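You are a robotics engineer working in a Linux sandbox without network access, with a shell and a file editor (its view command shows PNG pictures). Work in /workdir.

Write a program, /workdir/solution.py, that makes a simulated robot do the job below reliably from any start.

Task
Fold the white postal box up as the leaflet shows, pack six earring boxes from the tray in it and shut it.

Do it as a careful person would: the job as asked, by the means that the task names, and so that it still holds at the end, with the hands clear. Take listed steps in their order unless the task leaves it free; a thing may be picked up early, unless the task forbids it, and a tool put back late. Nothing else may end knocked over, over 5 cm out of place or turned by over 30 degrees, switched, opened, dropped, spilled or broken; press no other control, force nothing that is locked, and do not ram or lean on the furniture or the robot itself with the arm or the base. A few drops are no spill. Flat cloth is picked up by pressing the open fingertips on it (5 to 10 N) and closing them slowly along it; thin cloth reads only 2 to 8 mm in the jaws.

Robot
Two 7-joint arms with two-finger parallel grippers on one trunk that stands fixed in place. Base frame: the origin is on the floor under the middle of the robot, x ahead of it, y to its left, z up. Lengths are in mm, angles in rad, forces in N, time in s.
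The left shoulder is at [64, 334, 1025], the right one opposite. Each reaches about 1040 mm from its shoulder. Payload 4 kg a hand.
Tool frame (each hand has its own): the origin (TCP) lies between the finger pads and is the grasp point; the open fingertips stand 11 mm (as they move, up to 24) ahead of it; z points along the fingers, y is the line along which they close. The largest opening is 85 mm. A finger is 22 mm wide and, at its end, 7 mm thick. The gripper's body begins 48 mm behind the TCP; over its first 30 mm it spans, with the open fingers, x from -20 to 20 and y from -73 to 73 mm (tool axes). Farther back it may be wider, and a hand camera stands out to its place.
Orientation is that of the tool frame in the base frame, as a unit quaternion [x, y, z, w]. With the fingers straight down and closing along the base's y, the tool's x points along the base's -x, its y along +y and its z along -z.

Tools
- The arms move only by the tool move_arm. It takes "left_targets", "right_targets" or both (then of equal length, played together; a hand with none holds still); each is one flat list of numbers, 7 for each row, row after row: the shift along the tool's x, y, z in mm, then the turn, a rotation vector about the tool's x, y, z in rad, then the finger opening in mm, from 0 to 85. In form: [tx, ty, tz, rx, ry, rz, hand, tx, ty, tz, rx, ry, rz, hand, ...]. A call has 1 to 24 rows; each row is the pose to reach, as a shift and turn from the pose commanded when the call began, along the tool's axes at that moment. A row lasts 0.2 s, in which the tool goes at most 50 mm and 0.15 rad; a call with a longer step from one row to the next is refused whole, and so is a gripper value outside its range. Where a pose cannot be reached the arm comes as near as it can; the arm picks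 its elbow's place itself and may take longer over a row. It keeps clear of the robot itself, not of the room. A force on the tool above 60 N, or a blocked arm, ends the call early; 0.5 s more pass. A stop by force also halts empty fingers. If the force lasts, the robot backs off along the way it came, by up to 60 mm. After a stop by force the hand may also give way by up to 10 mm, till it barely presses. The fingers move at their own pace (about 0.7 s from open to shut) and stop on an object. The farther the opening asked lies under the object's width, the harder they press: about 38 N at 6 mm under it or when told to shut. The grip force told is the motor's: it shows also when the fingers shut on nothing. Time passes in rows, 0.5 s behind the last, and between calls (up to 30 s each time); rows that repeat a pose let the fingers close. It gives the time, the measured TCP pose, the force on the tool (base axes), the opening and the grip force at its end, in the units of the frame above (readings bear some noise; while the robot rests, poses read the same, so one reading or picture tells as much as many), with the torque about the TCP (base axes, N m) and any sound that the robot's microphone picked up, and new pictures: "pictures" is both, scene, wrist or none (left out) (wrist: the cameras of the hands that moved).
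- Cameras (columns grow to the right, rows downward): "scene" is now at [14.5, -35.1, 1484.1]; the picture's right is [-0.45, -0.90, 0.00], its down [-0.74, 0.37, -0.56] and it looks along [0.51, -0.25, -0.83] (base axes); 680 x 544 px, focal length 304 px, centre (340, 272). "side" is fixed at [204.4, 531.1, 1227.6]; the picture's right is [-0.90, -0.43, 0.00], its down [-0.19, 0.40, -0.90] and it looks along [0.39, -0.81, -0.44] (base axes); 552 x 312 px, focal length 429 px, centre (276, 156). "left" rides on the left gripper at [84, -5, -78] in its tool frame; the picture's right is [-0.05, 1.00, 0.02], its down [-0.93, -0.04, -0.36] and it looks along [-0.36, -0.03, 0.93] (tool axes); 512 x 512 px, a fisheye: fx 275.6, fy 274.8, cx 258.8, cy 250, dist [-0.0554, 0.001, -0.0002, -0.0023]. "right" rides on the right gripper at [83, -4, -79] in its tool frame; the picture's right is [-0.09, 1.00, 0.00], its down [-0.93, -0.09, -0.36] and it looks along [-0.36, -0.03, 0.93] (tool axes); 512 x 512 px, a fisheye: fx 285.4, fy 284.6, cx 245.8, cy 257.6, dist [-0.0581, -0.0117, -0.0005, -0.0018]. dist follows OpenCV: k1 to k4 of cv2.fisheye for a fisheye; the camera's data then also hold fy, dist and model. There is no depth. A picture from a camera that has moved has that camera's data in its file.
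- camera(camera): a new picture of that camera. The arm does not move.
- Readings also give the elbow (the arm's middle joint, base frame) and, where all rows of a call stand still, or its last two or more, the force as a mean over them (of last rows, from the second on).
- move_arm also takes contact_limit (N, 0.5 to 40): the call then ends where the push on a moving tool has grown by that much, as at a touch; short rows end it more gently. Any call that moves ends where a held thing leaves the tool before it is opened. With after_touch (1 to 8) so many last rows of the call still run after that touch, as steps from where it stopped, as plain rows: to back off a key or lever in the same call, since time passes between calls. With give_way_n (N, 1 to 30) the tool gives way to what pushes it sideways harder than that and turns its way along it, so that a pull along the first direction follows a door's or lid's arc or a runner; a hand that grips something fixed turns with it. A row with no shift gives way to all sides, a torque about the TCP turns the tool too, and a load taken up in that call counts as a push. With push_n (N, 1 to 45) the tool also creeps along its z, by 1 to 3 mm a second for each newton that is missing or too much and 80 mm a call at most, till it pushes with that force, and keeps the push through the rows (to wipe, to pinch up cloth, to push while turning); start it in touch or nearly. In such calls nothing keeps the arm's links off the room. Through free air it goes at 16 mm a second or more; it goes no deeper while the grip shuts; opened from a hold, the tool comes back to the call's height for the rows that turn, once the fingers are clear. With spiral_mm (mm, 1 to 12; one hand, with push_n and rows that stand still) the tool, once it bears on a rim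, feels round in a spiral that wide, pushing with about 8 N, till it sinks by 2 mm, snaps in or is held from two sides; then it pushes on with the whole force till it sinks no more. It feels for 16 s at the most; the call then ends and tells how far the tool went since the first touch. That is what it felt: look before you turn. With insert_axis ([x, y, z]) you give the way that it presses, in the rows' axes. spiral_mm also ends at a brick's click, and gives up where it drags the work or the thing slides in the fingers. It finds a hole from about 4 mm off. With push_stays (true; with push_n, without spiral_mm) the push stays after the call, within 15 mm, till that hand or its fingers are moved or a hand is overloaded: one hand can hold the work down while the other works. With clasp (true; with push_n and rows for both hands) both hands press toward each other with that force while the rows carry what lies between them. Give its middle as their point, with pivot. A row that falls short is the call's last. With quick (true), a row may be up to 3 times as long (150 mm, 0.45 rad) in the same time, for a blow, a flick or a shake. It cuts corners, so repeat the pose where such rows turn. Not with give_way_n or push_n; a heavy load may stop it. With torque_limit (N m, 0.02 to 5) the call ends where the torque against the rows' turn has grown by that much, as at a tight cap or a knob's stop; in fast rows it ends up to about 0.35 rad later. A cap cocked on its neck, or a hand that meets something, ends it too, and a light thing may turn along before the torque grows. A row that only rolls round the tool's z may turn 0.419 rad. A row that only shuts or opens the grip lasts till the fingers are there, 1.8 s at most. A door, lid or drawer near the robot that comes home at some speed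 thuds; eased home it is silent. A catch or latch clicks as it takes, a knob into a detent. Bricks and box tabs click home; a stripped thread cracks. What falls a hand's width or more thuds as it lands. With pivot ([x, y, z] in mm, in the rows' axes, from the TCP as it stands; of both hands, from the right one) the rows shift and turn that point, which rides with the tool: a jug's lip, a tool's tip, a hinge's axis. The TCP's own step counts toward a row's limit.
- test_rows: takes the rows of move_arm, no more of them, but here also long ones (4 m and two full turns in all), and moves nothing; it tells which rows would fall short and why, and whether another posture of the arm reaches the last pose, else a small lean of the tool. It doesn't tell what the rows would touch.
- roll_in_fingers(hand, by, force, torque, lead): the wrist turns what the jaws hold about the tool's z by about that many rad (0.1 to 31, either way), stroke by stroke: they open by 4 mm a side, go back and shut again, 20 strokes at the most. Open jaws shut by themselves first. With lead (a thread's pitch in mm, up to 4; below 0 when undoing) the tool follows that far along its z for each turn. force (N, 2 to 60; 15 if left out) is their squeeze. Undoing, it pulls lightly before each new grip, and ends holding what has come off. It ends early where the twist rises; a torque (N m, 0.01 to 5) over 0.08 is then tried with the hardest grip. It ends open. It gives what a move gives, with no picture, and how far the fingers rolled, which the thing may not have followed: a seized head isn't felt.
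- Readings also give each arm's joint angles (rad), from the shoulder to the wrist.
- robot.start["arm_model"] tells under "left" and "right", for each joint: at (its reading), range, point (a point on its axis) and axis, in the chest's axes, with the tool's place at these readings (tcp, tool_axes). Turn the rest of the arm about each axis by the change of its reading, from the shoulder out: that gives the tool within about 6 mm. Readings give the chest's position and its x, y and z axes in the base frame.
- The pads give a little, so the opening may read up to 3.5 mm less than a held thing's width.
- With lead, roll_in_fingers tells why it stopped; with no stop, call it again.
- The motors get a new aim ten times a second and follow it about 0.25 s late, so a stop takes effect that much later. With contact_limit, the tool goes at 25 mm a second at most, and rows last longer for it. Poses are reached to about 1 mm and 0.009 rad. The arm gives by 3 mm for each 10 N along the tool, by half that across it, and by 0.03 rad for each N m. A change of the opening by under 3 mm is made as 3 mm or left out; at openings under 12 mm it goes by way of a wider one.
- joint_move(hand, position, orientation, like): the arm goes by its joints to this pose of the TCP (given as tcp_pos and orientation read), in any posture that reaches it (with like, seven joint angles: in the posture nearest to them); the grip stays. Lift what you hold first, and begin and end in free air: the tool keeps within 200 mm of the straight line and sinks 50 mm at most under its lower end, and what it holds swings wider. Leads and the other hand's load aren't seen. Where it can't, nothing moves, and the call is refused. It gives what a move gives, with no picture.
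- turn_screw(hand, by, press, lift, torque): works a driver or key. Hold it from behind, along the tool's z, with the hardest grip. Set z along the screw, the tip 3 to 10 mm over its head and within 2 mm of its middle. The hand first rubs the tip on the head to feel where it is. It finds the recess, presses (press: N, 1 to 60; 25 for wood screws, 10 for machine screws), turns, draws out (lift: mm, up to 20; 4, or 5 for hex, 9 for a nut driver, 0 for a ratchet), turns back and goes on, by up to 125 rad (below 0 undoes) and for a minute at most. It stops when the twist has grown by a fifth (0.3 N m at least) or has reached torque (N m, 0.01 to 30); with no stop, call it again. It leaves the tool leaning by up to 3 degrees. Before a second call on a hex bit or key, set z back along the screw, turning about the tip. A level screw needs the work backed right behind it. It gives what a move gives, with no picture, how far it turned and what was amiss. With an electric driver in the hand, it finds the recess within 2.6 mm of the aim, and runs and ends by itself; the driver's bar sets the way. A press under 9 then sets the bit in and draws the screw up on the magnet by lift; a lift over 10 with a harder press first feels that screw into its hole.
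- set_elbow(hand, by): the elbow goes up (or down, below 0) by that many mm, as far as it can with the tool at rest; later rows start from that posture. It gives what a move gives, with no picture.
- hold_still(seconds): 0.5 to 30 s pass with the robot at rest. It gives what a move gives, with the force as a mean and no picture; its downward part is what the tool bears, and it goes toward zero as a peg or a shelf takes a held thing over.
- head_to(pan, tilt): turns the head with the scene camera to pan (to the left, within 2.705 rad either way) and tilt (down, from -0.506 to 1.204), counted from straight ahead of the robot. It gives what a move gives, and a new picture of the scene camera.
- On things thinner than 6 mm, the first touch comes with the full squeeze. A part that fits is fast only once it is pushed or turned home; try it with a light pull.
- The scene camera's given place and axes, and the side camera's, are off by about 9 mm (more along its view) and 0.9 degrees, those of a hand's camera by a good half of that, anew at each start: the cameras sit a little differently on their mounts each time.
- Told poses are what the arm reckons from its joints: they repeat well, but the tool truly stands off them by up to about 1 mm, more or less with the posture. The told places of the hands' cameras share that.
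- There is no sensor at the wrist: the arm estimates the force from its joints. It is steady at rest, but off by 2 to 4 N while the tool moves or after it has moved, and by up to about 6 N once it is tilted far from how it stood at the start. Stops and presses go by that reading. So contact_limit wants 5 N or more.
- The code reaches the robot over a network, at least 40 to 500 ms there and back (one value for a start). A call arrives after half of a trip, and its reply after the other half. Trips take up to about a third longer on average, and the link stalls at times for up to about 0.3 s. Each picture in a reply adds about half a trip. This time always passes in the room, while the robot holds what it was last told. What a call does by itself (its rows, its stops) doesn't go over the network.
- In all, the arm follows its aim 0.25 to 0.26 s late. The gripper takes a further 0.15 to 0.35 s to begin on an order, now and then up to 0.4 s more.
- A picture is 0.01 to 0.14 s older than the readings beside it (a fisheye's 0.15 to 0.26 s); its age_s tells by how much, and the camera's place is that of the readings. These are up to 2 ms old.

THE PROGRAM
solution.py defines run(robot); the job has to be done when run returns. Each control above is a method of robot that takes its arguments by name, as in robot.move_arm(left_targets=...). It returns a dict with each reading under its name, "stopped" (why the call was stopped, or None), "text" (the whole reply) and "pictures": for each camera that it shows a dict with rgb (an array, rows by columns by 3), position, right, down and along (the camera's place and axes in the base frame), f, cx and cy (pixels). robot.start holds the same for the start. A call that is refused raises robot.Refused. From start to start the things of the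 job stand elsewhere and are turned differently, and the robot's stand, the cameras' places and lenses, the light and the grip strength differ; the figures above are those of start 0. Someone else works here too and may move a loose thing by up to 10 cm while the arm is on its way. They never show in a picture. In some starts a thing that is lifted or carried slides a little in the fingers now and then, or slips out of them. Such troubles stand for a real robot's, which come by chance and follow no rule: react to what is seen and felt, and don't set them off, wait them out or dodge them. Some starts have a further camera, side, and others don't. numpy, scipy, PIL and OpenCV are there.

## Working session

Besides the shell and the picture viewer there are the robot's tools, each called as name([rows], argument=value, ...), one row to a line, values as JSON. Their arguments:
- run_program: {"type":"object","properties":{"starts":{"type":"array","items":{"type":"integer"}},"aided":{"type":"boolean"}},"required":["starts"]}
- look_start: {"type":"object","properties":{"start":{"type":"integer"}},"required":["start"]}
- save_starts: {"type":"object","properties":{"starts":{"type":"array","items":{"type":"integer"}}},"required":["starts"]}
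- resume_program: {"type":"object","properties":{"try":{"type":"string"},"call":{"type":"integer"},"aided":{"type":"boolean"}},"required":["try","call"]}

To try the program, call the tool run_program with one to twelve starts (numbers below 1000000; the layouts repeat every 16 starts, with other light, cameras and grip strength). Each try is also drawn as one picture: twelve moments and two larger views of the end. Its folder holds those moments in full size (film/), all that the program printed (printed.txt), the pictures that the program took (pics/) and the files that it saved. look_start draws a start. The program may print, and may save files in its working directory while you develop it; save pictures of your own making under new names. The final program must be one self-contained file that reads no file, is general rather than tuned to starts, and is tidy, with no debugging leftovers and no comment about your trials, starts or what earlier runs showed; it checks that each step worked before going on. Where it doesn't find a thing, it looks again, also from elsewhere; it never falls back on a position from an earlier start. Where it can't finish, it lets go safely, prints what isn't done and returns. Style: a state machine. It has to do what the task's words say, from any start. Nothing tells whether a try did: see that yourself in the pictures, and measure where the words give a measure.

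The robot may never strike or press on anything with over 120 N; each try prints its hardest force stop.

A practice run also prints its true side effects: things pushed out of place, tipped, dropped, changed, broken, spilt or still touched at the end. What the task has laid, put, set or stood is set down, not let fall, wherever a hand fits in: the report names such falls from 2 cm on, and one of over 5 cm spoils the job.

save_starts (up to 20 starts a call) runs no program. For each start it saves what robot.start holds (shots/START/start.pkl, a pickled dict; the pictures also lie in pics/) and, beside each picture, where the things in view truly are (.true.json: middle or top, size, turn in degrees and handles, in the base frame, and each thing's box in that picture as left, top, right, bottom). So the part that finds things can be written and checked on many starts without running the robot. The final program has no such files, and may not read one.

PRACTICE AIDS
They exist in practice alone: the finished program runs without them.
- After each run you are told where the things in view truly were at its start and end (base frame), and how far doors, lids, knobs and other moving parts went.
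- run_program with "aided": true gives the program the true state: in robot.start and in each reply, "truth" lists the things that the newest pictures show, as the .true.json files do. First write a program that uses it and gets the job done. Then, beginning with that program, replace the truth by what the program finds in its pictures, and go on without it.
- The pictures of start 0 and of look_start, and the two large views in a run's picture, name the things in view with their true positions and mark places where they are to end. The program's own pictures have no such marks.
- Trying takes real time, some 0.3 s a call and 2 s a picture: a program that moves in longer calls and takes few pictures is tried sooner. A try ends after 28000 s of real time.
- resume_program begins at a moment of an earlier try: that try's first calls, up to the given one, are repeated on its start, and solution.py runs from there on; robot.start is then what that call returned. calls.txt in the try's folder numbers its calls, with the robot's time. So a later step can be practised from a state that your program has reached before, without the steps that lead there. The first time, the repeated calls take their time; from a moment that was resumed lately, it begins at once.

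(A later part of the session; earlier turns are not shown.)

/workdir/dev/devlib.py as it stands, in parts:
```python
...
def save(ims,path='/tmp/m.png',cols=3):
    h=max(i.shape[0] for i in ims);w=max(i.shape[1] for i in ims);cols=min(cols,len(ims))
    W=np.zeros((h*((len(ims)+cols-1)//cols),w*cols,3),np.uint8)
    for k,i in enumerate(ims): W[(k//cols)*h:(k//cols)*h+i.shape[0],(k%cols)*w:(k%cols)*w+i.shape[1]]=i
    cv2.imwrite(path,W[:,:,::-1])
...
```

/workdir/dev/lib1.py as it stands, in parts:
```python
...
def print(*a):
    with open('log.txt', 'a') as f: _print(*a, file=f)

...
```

View /workdir/runs/078_start309/film.png

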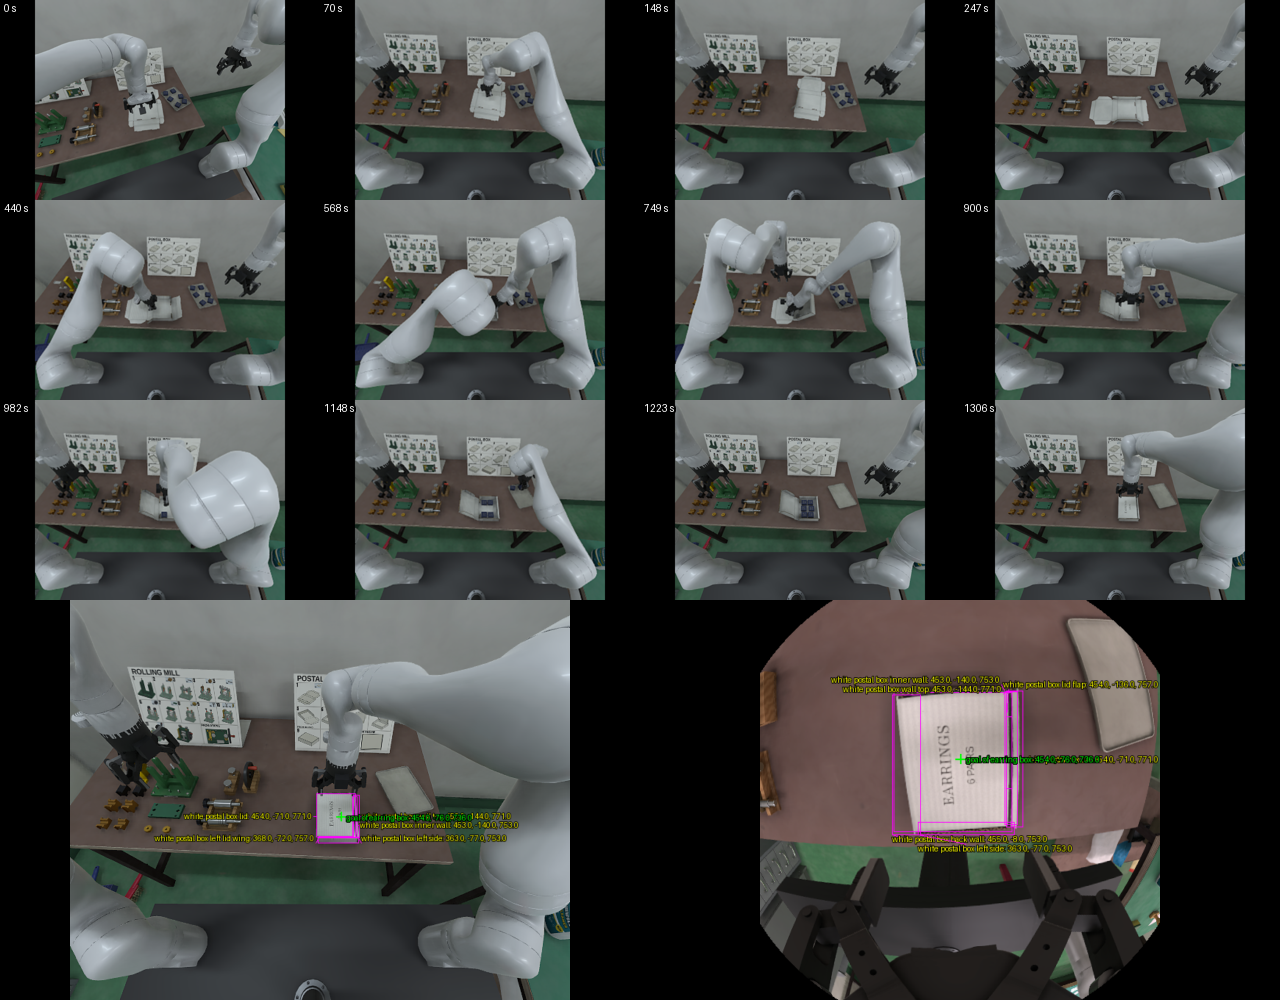

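```bash
cd /workdir/runs && ls 078_start309 078_start309/film; ls 078_start309/pics | tail -8; python3 -c "
from PIL import Image
print(Image.open('078_start309/film.png').size)"
```

```text
078_start309:
calls.txt
film
film.png
pics
printed.txt
solution.py

078_start309/film:
00_0s.png
01_70s.png
02_148s.png
03_247s.png
04_440s.png
05_568s.png
06_749s.png
07_900s.png
08_982s.png
09_1148s.png
10_1223s.png
11_1306s.png
640_right.json
640_right.png
644_right.json
644_right.png
667_scene.json
667_scene.png
670_right.json
670_right.png
(1280, 1000)
```

```bash
cd /tmp && python3 - <<'E'
from PIL import Image, ImageDraw
import glob
W=Image.new('RGB',(4*400,3*300))
for i,d in enumerate(sorted(glob.glob('/workdir/runs/078_start*'))):
    f=sorted(glob.glob(d+'/pics/*right.png'))[-1]
    im=Image.open(f).convert('RGB').crop((60,20,512,359)).resize((400,300))
    ImageDraw.Draw(im).text((4,4),d[-3:],fill='yellow')
    W.paste(im,(400*(i%4),300*(i//4)))
W.save('/tmp/ends.png')
E
cd /workdir/runs; for s in 301 308 309 310 311; do echo == $s; cat 078_start$s/printed.txt; ls 078_start$s/pics | wc -l; done; head -c 600 078_start309/calls.txt
```

```text
== 301
pick_case: the earring box is not between the fingers
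The box is folded, packed with six earring boxes and shut.
186
== 308
pick_case: the earring box has moved
The box is folded, packed with six earring boxes and shut.
190
== 309
pick_case: the fingers do not get beside the earring box
The box is folded, packed with six earring boxes and shut.
194
== 310
check_lid: the box is not as expected
The box is folded, packed with six earring boxes and shut.
190
== 311
place_case: the box has moved
The box is folded, packed with six earring boxes and shut.
188
1 5.5 s move_arm
2 7.8 s move_arm
3 9.3 s head_to
4 10.7 s hold_still
5 11.1 s camera
6 20.3 s move_arm
7 21.9 s move_arm
8 23.2 s hold_still
9 23.6 s camera
10 27.5 s move_arm
11 28.8 s hold_still
12 29.2 s camera
13 33.1 s move_arm
14 34.5 s hold_still
15 34.8 s camera
16 36.4 s move_arm
17 39.6 s move_arm
18 40.7 s move_arm
19 44.8 s move_arm
20 50.4 s move_arm
21 52.0 s move_arm
22 53.4 s hold_still
23 53.7 s camera
24 57.7 s move_arm
25 59.0 s hold_still
26 59.3 s camera
27 63.3 s move_arm
28 64.6 s hold_still
29 64.9 s camera
30 66.5 s move_arm
31 69.7 s move_arm
32 70.8 s move_arm
33 75
```

View /tmp/ends.png

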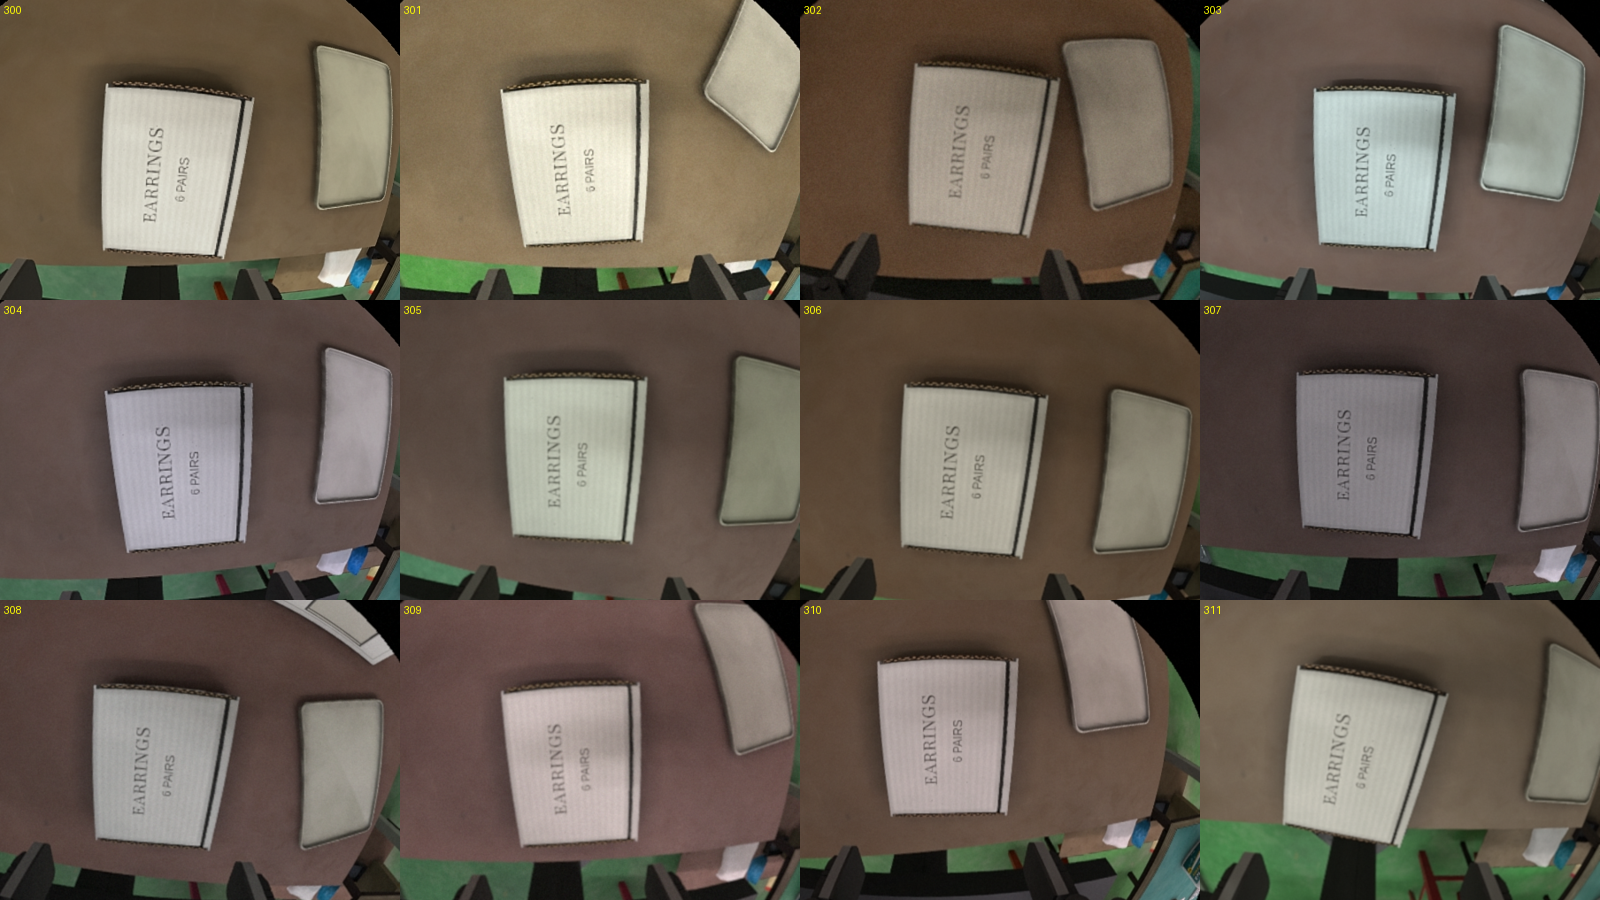

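```bash
cd /workdir/runs; for s in 301 308 309 310 311; do echo == $s; ls 078_start$s/pics | grep png | tail -48 | sed 's/.png//; s/_right/r/; s/_scene/S/; s/_left/l/' | tr '\n' ' '; echo; done
```

```text
== 301
323r 346l 348S 350S 354r 376l 379S 381S 385l 397l 402r 404S 406S 409r 414r 423r 436r 439r 443r 452r 463r 466r 471r 480r 492r 495r 501r 511r 523r 526r 530r 540r 552r 555r 559r 573S 575S 578r 581r 585r 595r 607r 609S 611S 614r 618r 642S 645r 
== 308
338r 359l 361S 363S 367r 389l 391S 393S 397l 409l 414r 416S 418S 421r 425r 435r 446r 449r 455r 465r 477r 480r 484r 495r 507r 510r 514r 517S 519S 522r 525r 530r 539r 551r 554r 560r 570r 582r 585r 589r 598r 610r 612S 614S 617r 621r 644S 647r 
== 309
351r 374l 376S 378S 382r 405l 407S 409S 413l 425l 430r 432S 434S 437r 441r 447S 449S 452r 455r 460r 470r 483r 486r 491r 501r 514r 517r 521r 531r 543r 546r 551r 560r 572r 575r 580r 591r 603r 606r 611r 620r 633r 635S 637S 640r 644r 667S 670r 
== 310
338r 359l 361S 363S 367r 390l 392S 394S 398l 409l 414r 416S 418S 421r 426r 435r 447r 451r 456r 465r 477r 480r 485r 494r 506r 509r 513r 524r 536r 539r 543r 552r 565r 568r 572r 582r 594r 596S 598S 601r 605r 629S 632r 635S 636S 638S 641S 644r 
== 311
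341l 344S 346S 350r 374l 376S 378S 382l 394l 399r 401S 403S 406r 411r 421r 434r 437r 441r 450r 462r 466r 470r 479r 488S 490S 493r 496r 501r 510r 522r 526r 531r 541r 553r 556r 561r 572r 584r 587r 592r 603r 615r 617S 619S 622r 626r 650S 653r 
```

```bash
cd /tmp && python3 - <<'E'
from PIL import Image, ImageDraw
import glob
rows=[(301,[555,559,581,585]),(308,[510,514,525,530]),(309,[437,441,455,460]),(310,[629,632,638,644]),(311,[462,479,490,493])]
W=Image.new('RGB',(4*380,5*320))
for j,(s,ns) in enumerate(rows):
    for i,n in enumerate(ns):
        f=glob.glob(f'/workdir/runs/078_start{s}/pics/{n}_*.png')[0]
        im=Image.open(f).convert('RGB')
        im=(im.crop((20,40,492,438)) if 'right' in f else im.crop((180,80,560,400))).resize((380,320))
        ImageDraw.Draw(im).text((4,4),f'{s} {n}',fill='yellow')
        W.paste(im,(380*i,320*j))
W.save('/tmp/m.png')
E
```

```text
(no output)
```

View /tmp/m.png

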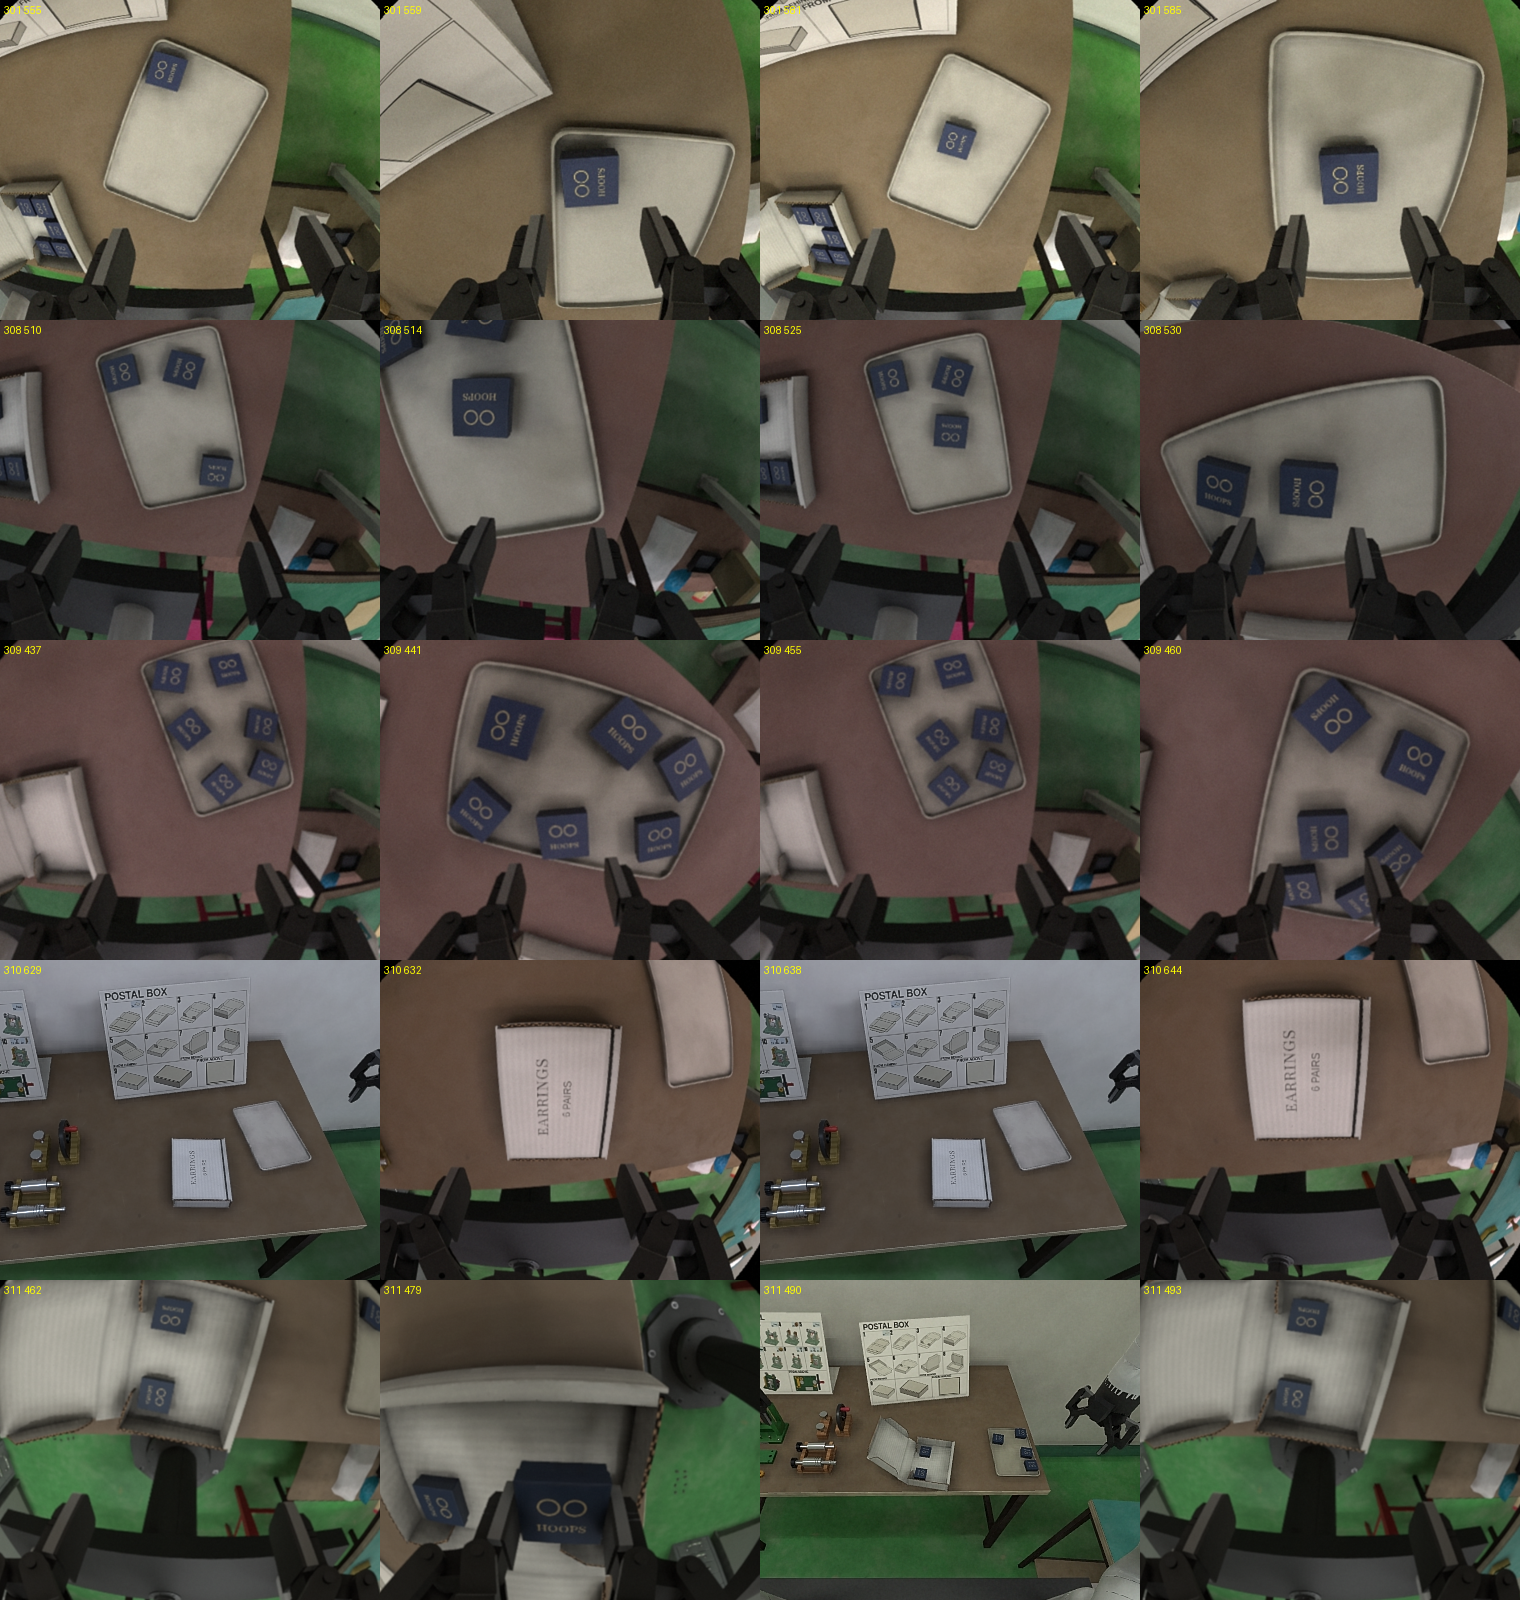

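```bash
cd /workdir && cmp solution.py dev/final_v1.txt && cmp solution.py runs/078_start300/solution.py && echo same
```

```text
same
```

run_program(starts=[312,313,314,315,316,317,318,319,328,329,330,331])

```text
start 312: the program ran to its end; ended at 1260 s after 582 calls; force stops 0; side effects: none; picture: runs/079_start312/film.png
truly, at the start (base frame, mm): white postal box middle [513.0, -67.0, 735.0], turned -105.0 degrees; earring box middle [539.0, -295.0, 746.0], turned -64.0 degrees; white postal box inside top [515.0, -67.0, 737.0], turned -105.0 degrees; earring box middle [672.0, -381.0, 746.0], turned -88.0 degrees; earring box middle [608.0, -366.0, 746.0], turned 10.0 degrees; earring box middle [599.0, -297.0, 746.0], turned 29.0 degrees; earring box middle [692.0, -311.0, 746.0], turned -168.0 degrees; earring box middle [540.0, -363.0, 746.0], turned 76.0 degrees; white postal box left side middle [541.0, 40.0, 735.0], turned to 0.0 degrees (shut 90.0, open 0.0); white postal box left back ear middle [625.0, 17.0, 735.0], turned to 0.0 degrees (shut 90.0, open 0.0); white postal box back wall middle [598.0, -89.0, 735.0], turned to -0.0 degrees (shut 90.0, open 0.0); white postal box left front ear middle [456.0, 62.0, 735.0], turned to 0.0 degrees (shut 90.0, open 0.0); tray middle [604.0, -342.0, 739.0], turned -100.0 degrees; white postal box front wall middle [428.0, -45.0, 735.0], turned to -0.0 degrees (shut 90.0, open 0.0); white postal box wall top middle [407.0, -39.0, 735.0], turned to -0.0 degrees (shut 90.0, open 0.0); white postal box inner wall middle [387.0, -34.0, 735.0], turned to 0.0 degrees (shut 90.0, open 0.0)
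truly, at the end (base frame, mm): white postal box middle [450.0, -59.0, 735.0], turned -3.0 degrees; earring box middle [400.0, -28.0, 745.0], turned 177.0 degrees; white postal box inside top [450.0, -57.0, 737.0], turned -3.0 degrees; earring box middle [502.0, -33.0, 745.0], turned 87.0 degrees; earring box middle [399.0, -71.0, 745.0], turned -3.0 degrees; earring box middle [499.0, -79.0, 745.0], turned -3.0 degrees; earring box middle [448.0, -81.0, 745.0], turned -93.0 degrees; earring box middle [498.0, -86.0, 761.0], turned -108.0 degrees; grooved roller middle [442.0, 354.0, 762.0], turned -95.0 degrees; plain roller middle [513.0, 356.0, 762.0], turned -95.0 degrees; white postal box lid flap middle [459.0, 127.0, 864.0], turned to 53.4 degrees (shut 90.0, open 0.0); pressure screw middle [591.0, 344.0, 763.0], turned -95.0 degrees; bridge nut middle [427.0, 538.0, 741.0], turned -95.0 degrees; hand wheel middle [620.0, 252.0, 791.0], turned 85.0 degrees; pressure screw middle [652.0, 338.0, 763.0], turned -95.0 degrees; bridge plate middle [505.0, 563.0, 740.0], turned -95.0 degrees
truly, parts that move: white postal box left side turns from 90 (shut) to 0 (open) degrees: 0 at the start, 0 to 154.9 on the way, 90.8 at the end; white postal box left back ear turns from 90 (shut) to 0 (open) degrees: 0 at the start, -61 to 169.3 on the way, 100.1 at the end; white postal box back wall turns from 90 (shut) to 0 (open) degrees: -0 at the start, -0.1 to 44.1 on the way, 41 at the end; white postal box left front ear turns from 90 (shut) to 0 (open) degrees: 0 at the start, -61.1 to 160.7 on the way, 89.5 at the end; white postal box front wall turns from 90 (shut) to 0 (open) degrees: -0 at the start, -0 to 91.5 on the way, 89.2 at the end; white postal box wall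 top turns from 90 (shut) to 0 (open) degrees: -0 at the start, -0 to 98.5 on the way, 87 at the end; white postal box inner wall turns from 90 (shut) to 0 (open) degrees: 0 at the start, 0 to 109.5 on the way, 91.9 at the end; white postal box right side turns from 90 (shut) to 0 (open) degrees: 0 at the start, 0 to 146.3 on the way, 88.7 at the end
place_case: the earring box has slipped out
pick_case: the earring box has moved
pick_case: the earring box has moved
pick_case: no earring box is in sight
pick_case: the earring box has moved
pick_case: the earring box has moved
Not done: pick case, place case, shut lid, check lid. 5 of six earring boxes are packed.

start 313: the program ran to its end; ended at 1118 s after 588 calls; force stops 0; side effects: none; picture: runs/079_start313/film.png
truly, at the start (base frame, mm): white postal box middle [399.0, -124.0, 739.0], turned -85.0 degrees; earring box middle [609.0, -399.0, 749.0], turned -91.0 degrees; white postal box inside top [401.0, -124.0, 740.0], turned -85.0 degrees; earring box middle [536.0, -335.0, 749.0], turned -132.0 degrees; earring box middle [605.0, -335.0, 749.0], turned 27.0 degrees; earring box middle [534.0, -401.0, 749.0], turned -85.0 degrees; earring box middle [456.0, -336.0, 749.0], turned -53.0 degrees; earring box middle [473.0, -401.0, 749.0], turned -110.0 degrees; white postal box left side middle [390.0, -14.0, 739.0], turned to 0.0 degrees (shut 90.0, open 0.0); white postal box left front ear middle [302.0, -22.0, 739.0], turned to 0.0 degrees (shut 90.0, open 0.0); white postal box left back ear middle [477.0, -8.0, 739.0], turned to 0.0 degrees (shut 90.0, open 0.0); white postal box front wall middle [312.0, -132.0, 739.0], turned to -0.0 degrees (shut 90.0, open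 0.0); white postal box wall top middle [290.0, -134.0, 739.0], turned to -0.0 degrees (shut 90.0, open 0.0); white postal box back wall middle [487.0, -117.0, 739.0], turned to -0.0 degrees (shut 90.0, open 0.0); white postal box inner wall middle [269.0, -135.0, 739.0], turned to -0.0 degrees (shut 90.0, open 0.0); white postal box left lid wing middle [563.0, -9.0, 739.0], turned to 0.0 degrees (shut 90.0, open 0.0)
truly, at the end (base frame, mm): white postal box middle [439.0, -73.0, 739.0], turned -1.0 degrees; earring box middle [389.0, -44.0, 748.0], turned 180.0 degrees; white postal box inside top [439.0, -71.0, 740.0], turned -1.0 degrees; earring box middle [489.0, -44.0, 748.0], turned 0.0 degrees; earring box middle [389.0, -88.0, 748.0], turned -91.0 degrees; earring box middle [488.0, -91.0, 748.0], turned 180.0 degrees; earring box middle [439.0, -98.0, 748.0], turned 0.0 degrees; earring box middle [438.0, -41.0, 748.0], turned -90.0 degrees; white postal box lid middle [439.0, -66.0, 776.0], turned to 93.4 degrees (shut 90.0, open 0.0); white postal box wall top middle [438.0, -139.0, 776.0], turned to 88.5 degrees (shut 90.0, open 0.0); white postal box lid flap middle [438.0, -131.0, 761.0], turned to 85.7 degrees (shut 90.0, open 0.0); white postal box inner wall middle [438.0, -135.0, 758.0], turned to 90.4 degrees (shut 90.0, open 0.0); white postal box front wall middle [438.0, -142.0, 757.0], turned to 89.1 degrees (shut 90.0, open 0.0); white postal box right lid wing middle [525.0, -69.0, 762.0], turned to 95.3 degrees (shut 90.0, open 0.0); white postal box left lid wing middle [354.0, -68.0, 762.0], turned to 97.8 degrees (shut 90.0, open 0.0); white postal box back wall middle [440.0, -3.0, 757.0], turned to 86.6 degrees (shut 90.0, open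 0.0)
truly, parts that move: white postal box left side turns from 90 (shut) to 0 (open) degrees: 0 at the start, 0 to 157.4 on the way, 90.5 at the end; white postal box left front ear turns from 90 (shut) to 0 (open) degrees: 0 at the start, -69.1 to 161.5 on the way, 89.5 at the end; white postal box left back ear turns from 90 (shut) to 0 (open) degrees: 0 at the start, -69.1 to 172 on the way, 102.5 at the end; white postal box front wall turns from 90 (shut) to 0 (open) degrees: -0 at the start, -0 to 91.7 on the way, 89.1 at the end; white postal box wall top turns from 90 (shut) to 0 (open) degrees: -0 at the start, -0 to 98.6 on the way, 88.5 at the end; white postal box back wall turns from 90 (shut) to 0 (open) degrees: -0 at the start, -0.2 to 91.3 on the way, 86.6 at the end; white postal box inner wall turns from 90 (shut) to 0 (open) degrees: -0 at the start, -0 to 108.5 on the way, 90.4 at the end; white postal box left lid wing turns from 90 (shut) to 0 (open) degrees: 0 at the start, 0 to 163.8 on the way, 97.8 at the end
The box is folded, packed with six earring boxes and shut.

start 314: the program ran to its end; ended at 1177 s after 588 calls; force stops 0; side effects: none; picture: runs/079_start314/film.png
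truly, at the start (base frame, mm): white postal box middle [464.0, -1.0, 736.0], turned -97.0 degrees; earring box middle [616.0, -268.0, 746.0], turned 30.0 degrees; white postal box inside top [465.0, -2.0, 737.0], turned -97.0 degrees; earring box middle [453.0, -209.0, 746.0], turned -98.0 degrees; earring box middle [524.0, -276.0, 746.0], turned -109.0 degrees; earring box middle [456.0, -270.0, 746.0], turned 163.0 degrees; earring box middle [545.0, -211.0, 746.0], turned 162.0 degrees; earring box middle [621.0, -201.0, 746.0], turned 23.0 degrees; white postal box front wall middle [376.0, 9.0, 736.0], turned to -0.0 degrees (shut 90.0, open 0.0); white postal box wall top middle [355.0, 12.0, 736.0], turned to -0.0 degrees (shut 90.0, open 0.0); white postal box inner wall middle [333.0, 15.0, 736.0], turned to 0.0 degrees (shut 90.0, open 0.0); tray middle [538.0, -234.0, 740.0], turned -92.0 degrees; white postal box right front ear middle [362.0, -99.0, 736.0], turned to 0.0 degrees (shut 90.0, open 0.0); white postal box left front ear middle [389.0, 119.0, 736.0], turned to 0.0 degrees (shut 90.0, open 0.0); white postal box right side middle [450.0, -111.0, 736.0], turned to 0.0 degrees (shut 90.0, open 0.0); white postal box left side middle [477.0, 108.0, 736.0], turned to 0.0 degrees (shut 90.0, open 0.0)
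truly, at the end (base frame, mm): white postal box middle [452.0, -40.0, 736.0], turned -1.0 degrees; earring box middle [404.0, -11.0, 745.0], turned 89.0 degrees; white postal box inside top [452.0, -38.0, 737.0], turned -1.0 degrees; earring box middle [502.0, -11.0, 745.0], turned -1.0 degrees; earring box middle [402.0, -55.0, 745.0], turned -91.0 degrees; earring box middle [498.0, -60.0, 745.0], turned -90.0 degrees; earring box middle [451.0, -65.0, 745.0], turned 0.0 degrees; earring box middle [452.0, -7.0, 745.0], turned 179.0 degrees; white postal box lid middle [452.0, -33.0, 773.0], turned to 93.3 degrees (shut 90.0, open 0.0); white postal box wall top middle [451.0, -106.0, 773.0], turned to 89.2 degrees (shut 90.0, open 0.0); white postal box back wall middle [453.0, 30.0, 755.0], turned to 86.4 degrees (shut 90.0, open 0.0); white postal box lid flap middle [451.0, -98.0, 759.0], turned to 85.6 degrees (shut 90.0, open 0.0); white postal box right lid wing middle [538.0, -36.0, 760.0], turned to 94.1 degrees (shut 90.0, open 0.0); white postal box left lid wing middle [367.0, -34.0, 760.0], turned to 96.5 degrees (shut 90.0, open 0.0); white postal box inner wall middle [451.0, -102.0, 755.0], turned to 89.8 degrees (shut 90.0, open 0.0); white postal box right back ear middle [523.0, 24.0, 754.0], turned to 93.3 degrees (shut 90.0, open 0.0)
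truly, parts that move: white postal box front wall turns from 90 (shut) to 0 (open) degrees: -0 at the start, -0 to 91.6 on the way, 89.1 at the end; white postal box wall top turns from 90 (shut) to 0 (open) degrees: -0 at the start, -0 to 98.7 on the way, 89.2 at the end; white postal box inner wall turns from 90 (shut) to 0 (open) degrees: 0 at the start, 0 to 108.9 on the way, 89.8 at the end; white postal box right front ear turns from 90 (shut) to 0 (open) degrees: 0 at the start, -28.9 to 158.3 on the way, 89.5 at the end; white postal box left front ear turns from 90 (shut) to 0 (open) degrees: 0 at the start, -68.1 to 159.8 on the way, 89.4 at the end; white postal box right side turns from 90 (shut) to 0 (open) degrees: 0 at the start, 0 to 146.5 on the way, 90.1 at the end; white postal box left side turns from 90 (shut) to 0 (open) degrees: 0 at the start, 0 to 157.1 on the way, 89.6 at the end; white postal box left back ear turns from 90 (shut) to 0 (open) degrees: 0 at the start, -68 to 169.4 on the way, 99.3 at the end
The box is folded, packed with six earring boxes and shut.

start 315: the program ran to its end; ended at 1203 s after 608 calls; force stops 0; side effects: none; picture: runs/079_start315/film.png
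truly, at the start (base frame, mm): white postal box middle [438.0, -64.0, 737.0], turned -100.0 degrees; earring box middle [524.0, -306.0, 747.0], turned 114.0 degrees; white postal box inside top [440.0, -64.0, 738.0], turned -100.0 degrees; earring box middle [584.0, -312.0, 747.0], turned 103.0 degrees; earring box middle [441.0, -307.0, 747.0], turned -178.0 degrees; earring box middle [519.0, -384.0, 747.0], turned 54.0 degrees; earring box middle [454.0, -374.0, 747.0], turned -73.0 degrees; earring box middle [591.0, -388.0, 747.0], turned -140.0 degrees; white postal box front wall middle [352.0, -48.0, 737.0], turned to -0.0 degrees (shut 90.0, open 0.0); white postal box wall top middle [330.0, -44.0, 737.0], turned to -0.0 degrees (shut 90.0, open 0.0); white postal box left front ear middle [370.0, 60.0, 737.0], turned to 0.0 degrees (shut 90.0, open 0.0); white postal box inner wall middle [309.0, -41.0, 737.0], turned to 0.0 degrees (shut 90.0, open 0.0); white postal box left side middle [457.0, 45.0, 737.0], turned to 0.0 degrees (shut 90.0, open 0.0); white postal box right front ear middle [331.0, -156.0, 737.0], turned to 0.0 degrees (shut 90.0, open 0.0); white postal box back wall middle [524.0, -79.0, 737.0], turned to -0.0 degrees (shut 90.0, open 0.0); white postal box left back ear middle [543.0, 29.0, 737.0], turned to 0.0 degrees (shut 90.0, open 0.0)
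truly, at the end (base frame, mm): white postal box middle [447.0, -93.0, 737.0], turned 0.0 degrees; earring box middle [396.0, -64.0, 746.0], turned 90.0 degrees; white postal box inside top [447.0, -92.0, 738.0], turned 0.0 degrees; earring box middle [496.0, -64.0, 746.0], turned -90.0 degrees; earring box middle [396.0, -110.0, 746.0], turned 180.0 degrees; earring box middle [496.0, -110.0, 746.0], turned 0.0 degrees; earring box middle [446.0, -119.0, 746.0], turned 91.0 degrees; earring box middle [446.0, -61.0, 746.0], turned 180.0 degrees; white postal box lid middle [447.0, -86.0, 774.0], turned to 93.5 degrees (shut 90.0, open 0.0); white postal box wall top middle [447.0, -159.0, 774.0], turned to 89.1 degrees (shut 90.0, open 0.0); white postal box lid flap middle [447.0, -151.0, 760.0], turned to 85.4 degrees (shut 90.0, open 0.0); white postal box inner wall middle [447.0, -155.0, 756.0], turned to 89.8 degrees (shut 90.0, open 0.0); white postal box left lid wing middle [362.0, -88.0, 761.0], turned to 97.6 degrees (shut 90.0, open 0.0); white postal box front wall middle [447.0, -163.0, 756.0], turned to 89.1 degrees (shut 90.0, open 0.0); white postal box left front ear middle [378.0, -159.0, 755.0], turned to 89.4 degrees (shut 90.0, open 0.0); white postal box left side middle [355.0, -93.0, 756.0], turned to 89.9 degrees (shut 90.0, open 0.0)
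truly, parts that move: white postal box front wall turns from 90 (shut) to 0 (open) degrees: -0 at the start, -0 to 91.6 on the way, 89.1 at the end; white postal box wall top turns from 90 (shut) to 0 (open) degrees: -0 at the start, -0 to 98.5 on the way, 89.1 at the end; white postal box left front ear turns from 90 (shut) to 0 (open) degrees: 0 at the start, -67.9 to 158.8 on the way, 89.4 at the end; white postal box inner wall turns from 90 (shut) to 0 (open) degrees: 0 at the start, 0 to 108.3 on the way, 89.8 at the end; white postal box left side turns from 90 (shut) to 0 (open) degrees: 0 at the start, 0 to 157.1 on the way, 89.9 at the end; white postal box right front ear turns from 90 (shut) to 0 (open) degrees: 0 at the start, -28 to 157.9 on the way, 89.4 at the end; white postal box back wall turns from 90 (shut) to 0 (open) degrees: -0 at the start, -0.1 to 91.2 on the way, 87.6 at the end; white postal box left back ear turns from 90 (shut) to 0 (open) degrees: 0 at the start, -67.9 to 171.9 on the way, 102 at the end
pick_case: the earring box has moved
The box is folded, packed with six earring boxes and shut.

start 316: the program ran to its end; ended at 1220 s after 560 calls; force stops 0; side effects: none; picture: runs/079_start316/film.png
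truly, at the start (base frame, mm): white postal box middle [526.0, -14.0, 751.0], turned 19.0 degrees; earring box middle [522.0, -250.0, 762.0], turned -159.0 degrees; white postal box inside top [526.0, -12.0, 753.0], turned 19.0 degrees; earring box middle [611.0, -219.0, 762.0], turned 90.0 degrees; earring box middle [601.0, -306.0, 762.0], turned -92.0 degrees; earring box middle [543.0, -316.0, 762.0], turned -19.0 degrees; earring box middle [460.0, -258.0, 762.0], turned -140.0 degrees; earring box middle [471.0, -337.0, 762.0], turned 160.0 degrees; white postal box back wall middle [498.0, 69.0, 751.0], turned to -0.0 degrees (shut 90.0, open 0.0); white postal box right side middle [631.0, 21.0, 751.0], turned to 0.0 degrees (shut 90.0, open 0.0); white postal box right back ear middle [603.0, 103.0, 751.0], turned to 0.0 degrees (shut 90.0, open 0.0); white postal box front wall middle [554.0, -97.0, 751.0], turned to -0.0 degrees (shut 90.0, open 0.0); white postal box wall top middle [561.0, -118.0, 751.0], turned to -0.0 degrees (shut 90.0, open 0.0); white postal box left side middle [422.0, -49.0, 751.0], turned to 0.0 degrees (shut 90.0, open 0.0); white postal box right front ear middle [658.0, -63.0, 751.0], turned to 0.0 degrees (shut 90.0, open 0.0); white postal box lid middle [472.0, 147.0, 751.0], turned to -0.0 degrees (shut 90.0, open 0.0)
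truly, at the end (base frame, mm): white postal box middle [454.0, -22.0, 751.0], turned -1.0 degrees; earring box middle [403.0, 7.0, 761.0], turned 88.0 degrees; white postal box inside top [454.0, -21.0, 753.0], turned -1.0 degrees; earring box middle [504.0, 5.0, 761.0], turned 179.0 degrees; earring box middle [403.0, -38.0, 761.0], turned -91.0 degrees; earring box middle [502.0, -41.0, 761.0], turned -92.0 degrees; earring box middle [452.0, -46.0, 761.0], turned -90.0 degrees; earring box middle [454.0, 10.0, 761.0], turned 178.0 degrees; white postal box lid middle [454.0, -15.0, 788.0], turned to 93.9 degrees (shut 90.0, open 0.0); white postal box wall top middle [453.0, -89.0, 788.0], turned to 88.9 degrees (shut 90.0, open 0.0); white postal box lid flap middle [453.0, -80.0, 773.0], turned to 85.3 degrees (shut 90.0, open 0.0); white postal box inner wall middle [453.0, -85.0, 770.0], turned to 90.0 degrees (shut 90.0, open 0.0); white postal box front wall middle [453.0, -92.0, 770.0], turned to 89.1 degrees (shut 90.0, open 0.0); white postal box left lid wing middle [369.0, -16.0, 774.0], turned to 96.7 degrees (shut 90.0, open 0.0); white postal box back wall middle [455.0, 48.0, 770.0], turned to 86.7 degrees (shut 90.0, open 0.0); white postal box left side middle [362.0, -21.0, 770.0], turned to 89.9 degrees (shut 90.0, open 0.0)
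truly, parts that move: white postal box back wall turns from 90 (shut) to 0 (open) degrees: -0 at the start, -0.1 to 91.3 on the way, 86.7 at the end; white postal box right side turns from 90 (shut) to 0 (open) degrees: 0 at the start, 0 to 147.1 on the way, 88.8 at the end; white postal box right back ear turns from 90 (shut) to 0 (open) degrees: 0 at the start, -31.4 to 161.8 on the way, 95.7 at the end; white postal box front wall turns from 90 (shut) to 0 (open) degrees: -0 at the start, -0 to 91.6 on the way, 89.1 at the end; white postal box wall top turns from 90 (shut) to 0 (open) degrees: -0 at the start, -0 to 98.3 on the way, 88.9 at the end; white postal box left side turns from 90 (shut) to 0 (open) degrees: 0 at the start, 0 to 157.5 on the way, 89.9 at the end; white postal box right front ear turns from 90 (shut) to 0 (open) degrees: 0 at the start, -31.5 to 158.1 on the way, 89.4 at the end; white postal box lid turns from 90 (shut) to 0 (open) degrees: -0 at the start, -0 to 93.9 on the way, 93.9 at the end
The box is folded, packed with six earring boxes and shut.

start 317: the program ran to its end; ended at 1225 s after 644 calls; force stops 0; side effects: none; picture: runs/079_start317/film.png
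truly, at the start (base frame, mm): white postal box middle [483.0, -16.0, 747.0], turned -7.0 degrees; earring box middle [680.0, -316.0, 757.0], turned -23.0 degrees; white postal box inside top [483.0, -14.0, 748.0], turned -7.0 degrees; earring box middle [532.0, -260.0, 757.0], turned -170.0 degrees; earring box middle [638.0, -377.0, 757.0], turned 102.0 degrees; earring box middle [525.0, -316.0, 757.0], turned -83.0 degrees; earring box middle [619.0, -286.0, 757.0], turned 42.0 degrees; earring box middle [572.0, -352.0, 757.0], turned -32.0 degrees; white postal box left side middle [374.0, -2.0, 747.0], turned to 0.0 degrees (shut 90.0, open 0.0); white postal box left front ear middle [363.0, -90.0, 747.0], turned to 0.0 degrees (shut 90.0, open 0.0); white postal box left back ear middle [385.0, 84.0, 747.0], turned to 0.0 degrees (shut 90.0, open 0.0); tray middle [590.0, -321.0, 751.0], turned 61.0 degrees; white postal box front wall middle [472.0, -103.0, 747.0], turned to -0.0 degrees (shut 90.0, open 0.0); white postal box back wall middle [494.0, 71.0, 747.0], turned to -0.0 degrees (shut 90.0, open 0.0); white postal box wall top middle [469.0, -125.0, 747.0], turned to -0.0 degrees (shut 90.0, open 0.0); white postal box inner wall middle [466.0, -146.0, 747.0], turned to 0.0 degrees (shut 90.0, open 0.0)
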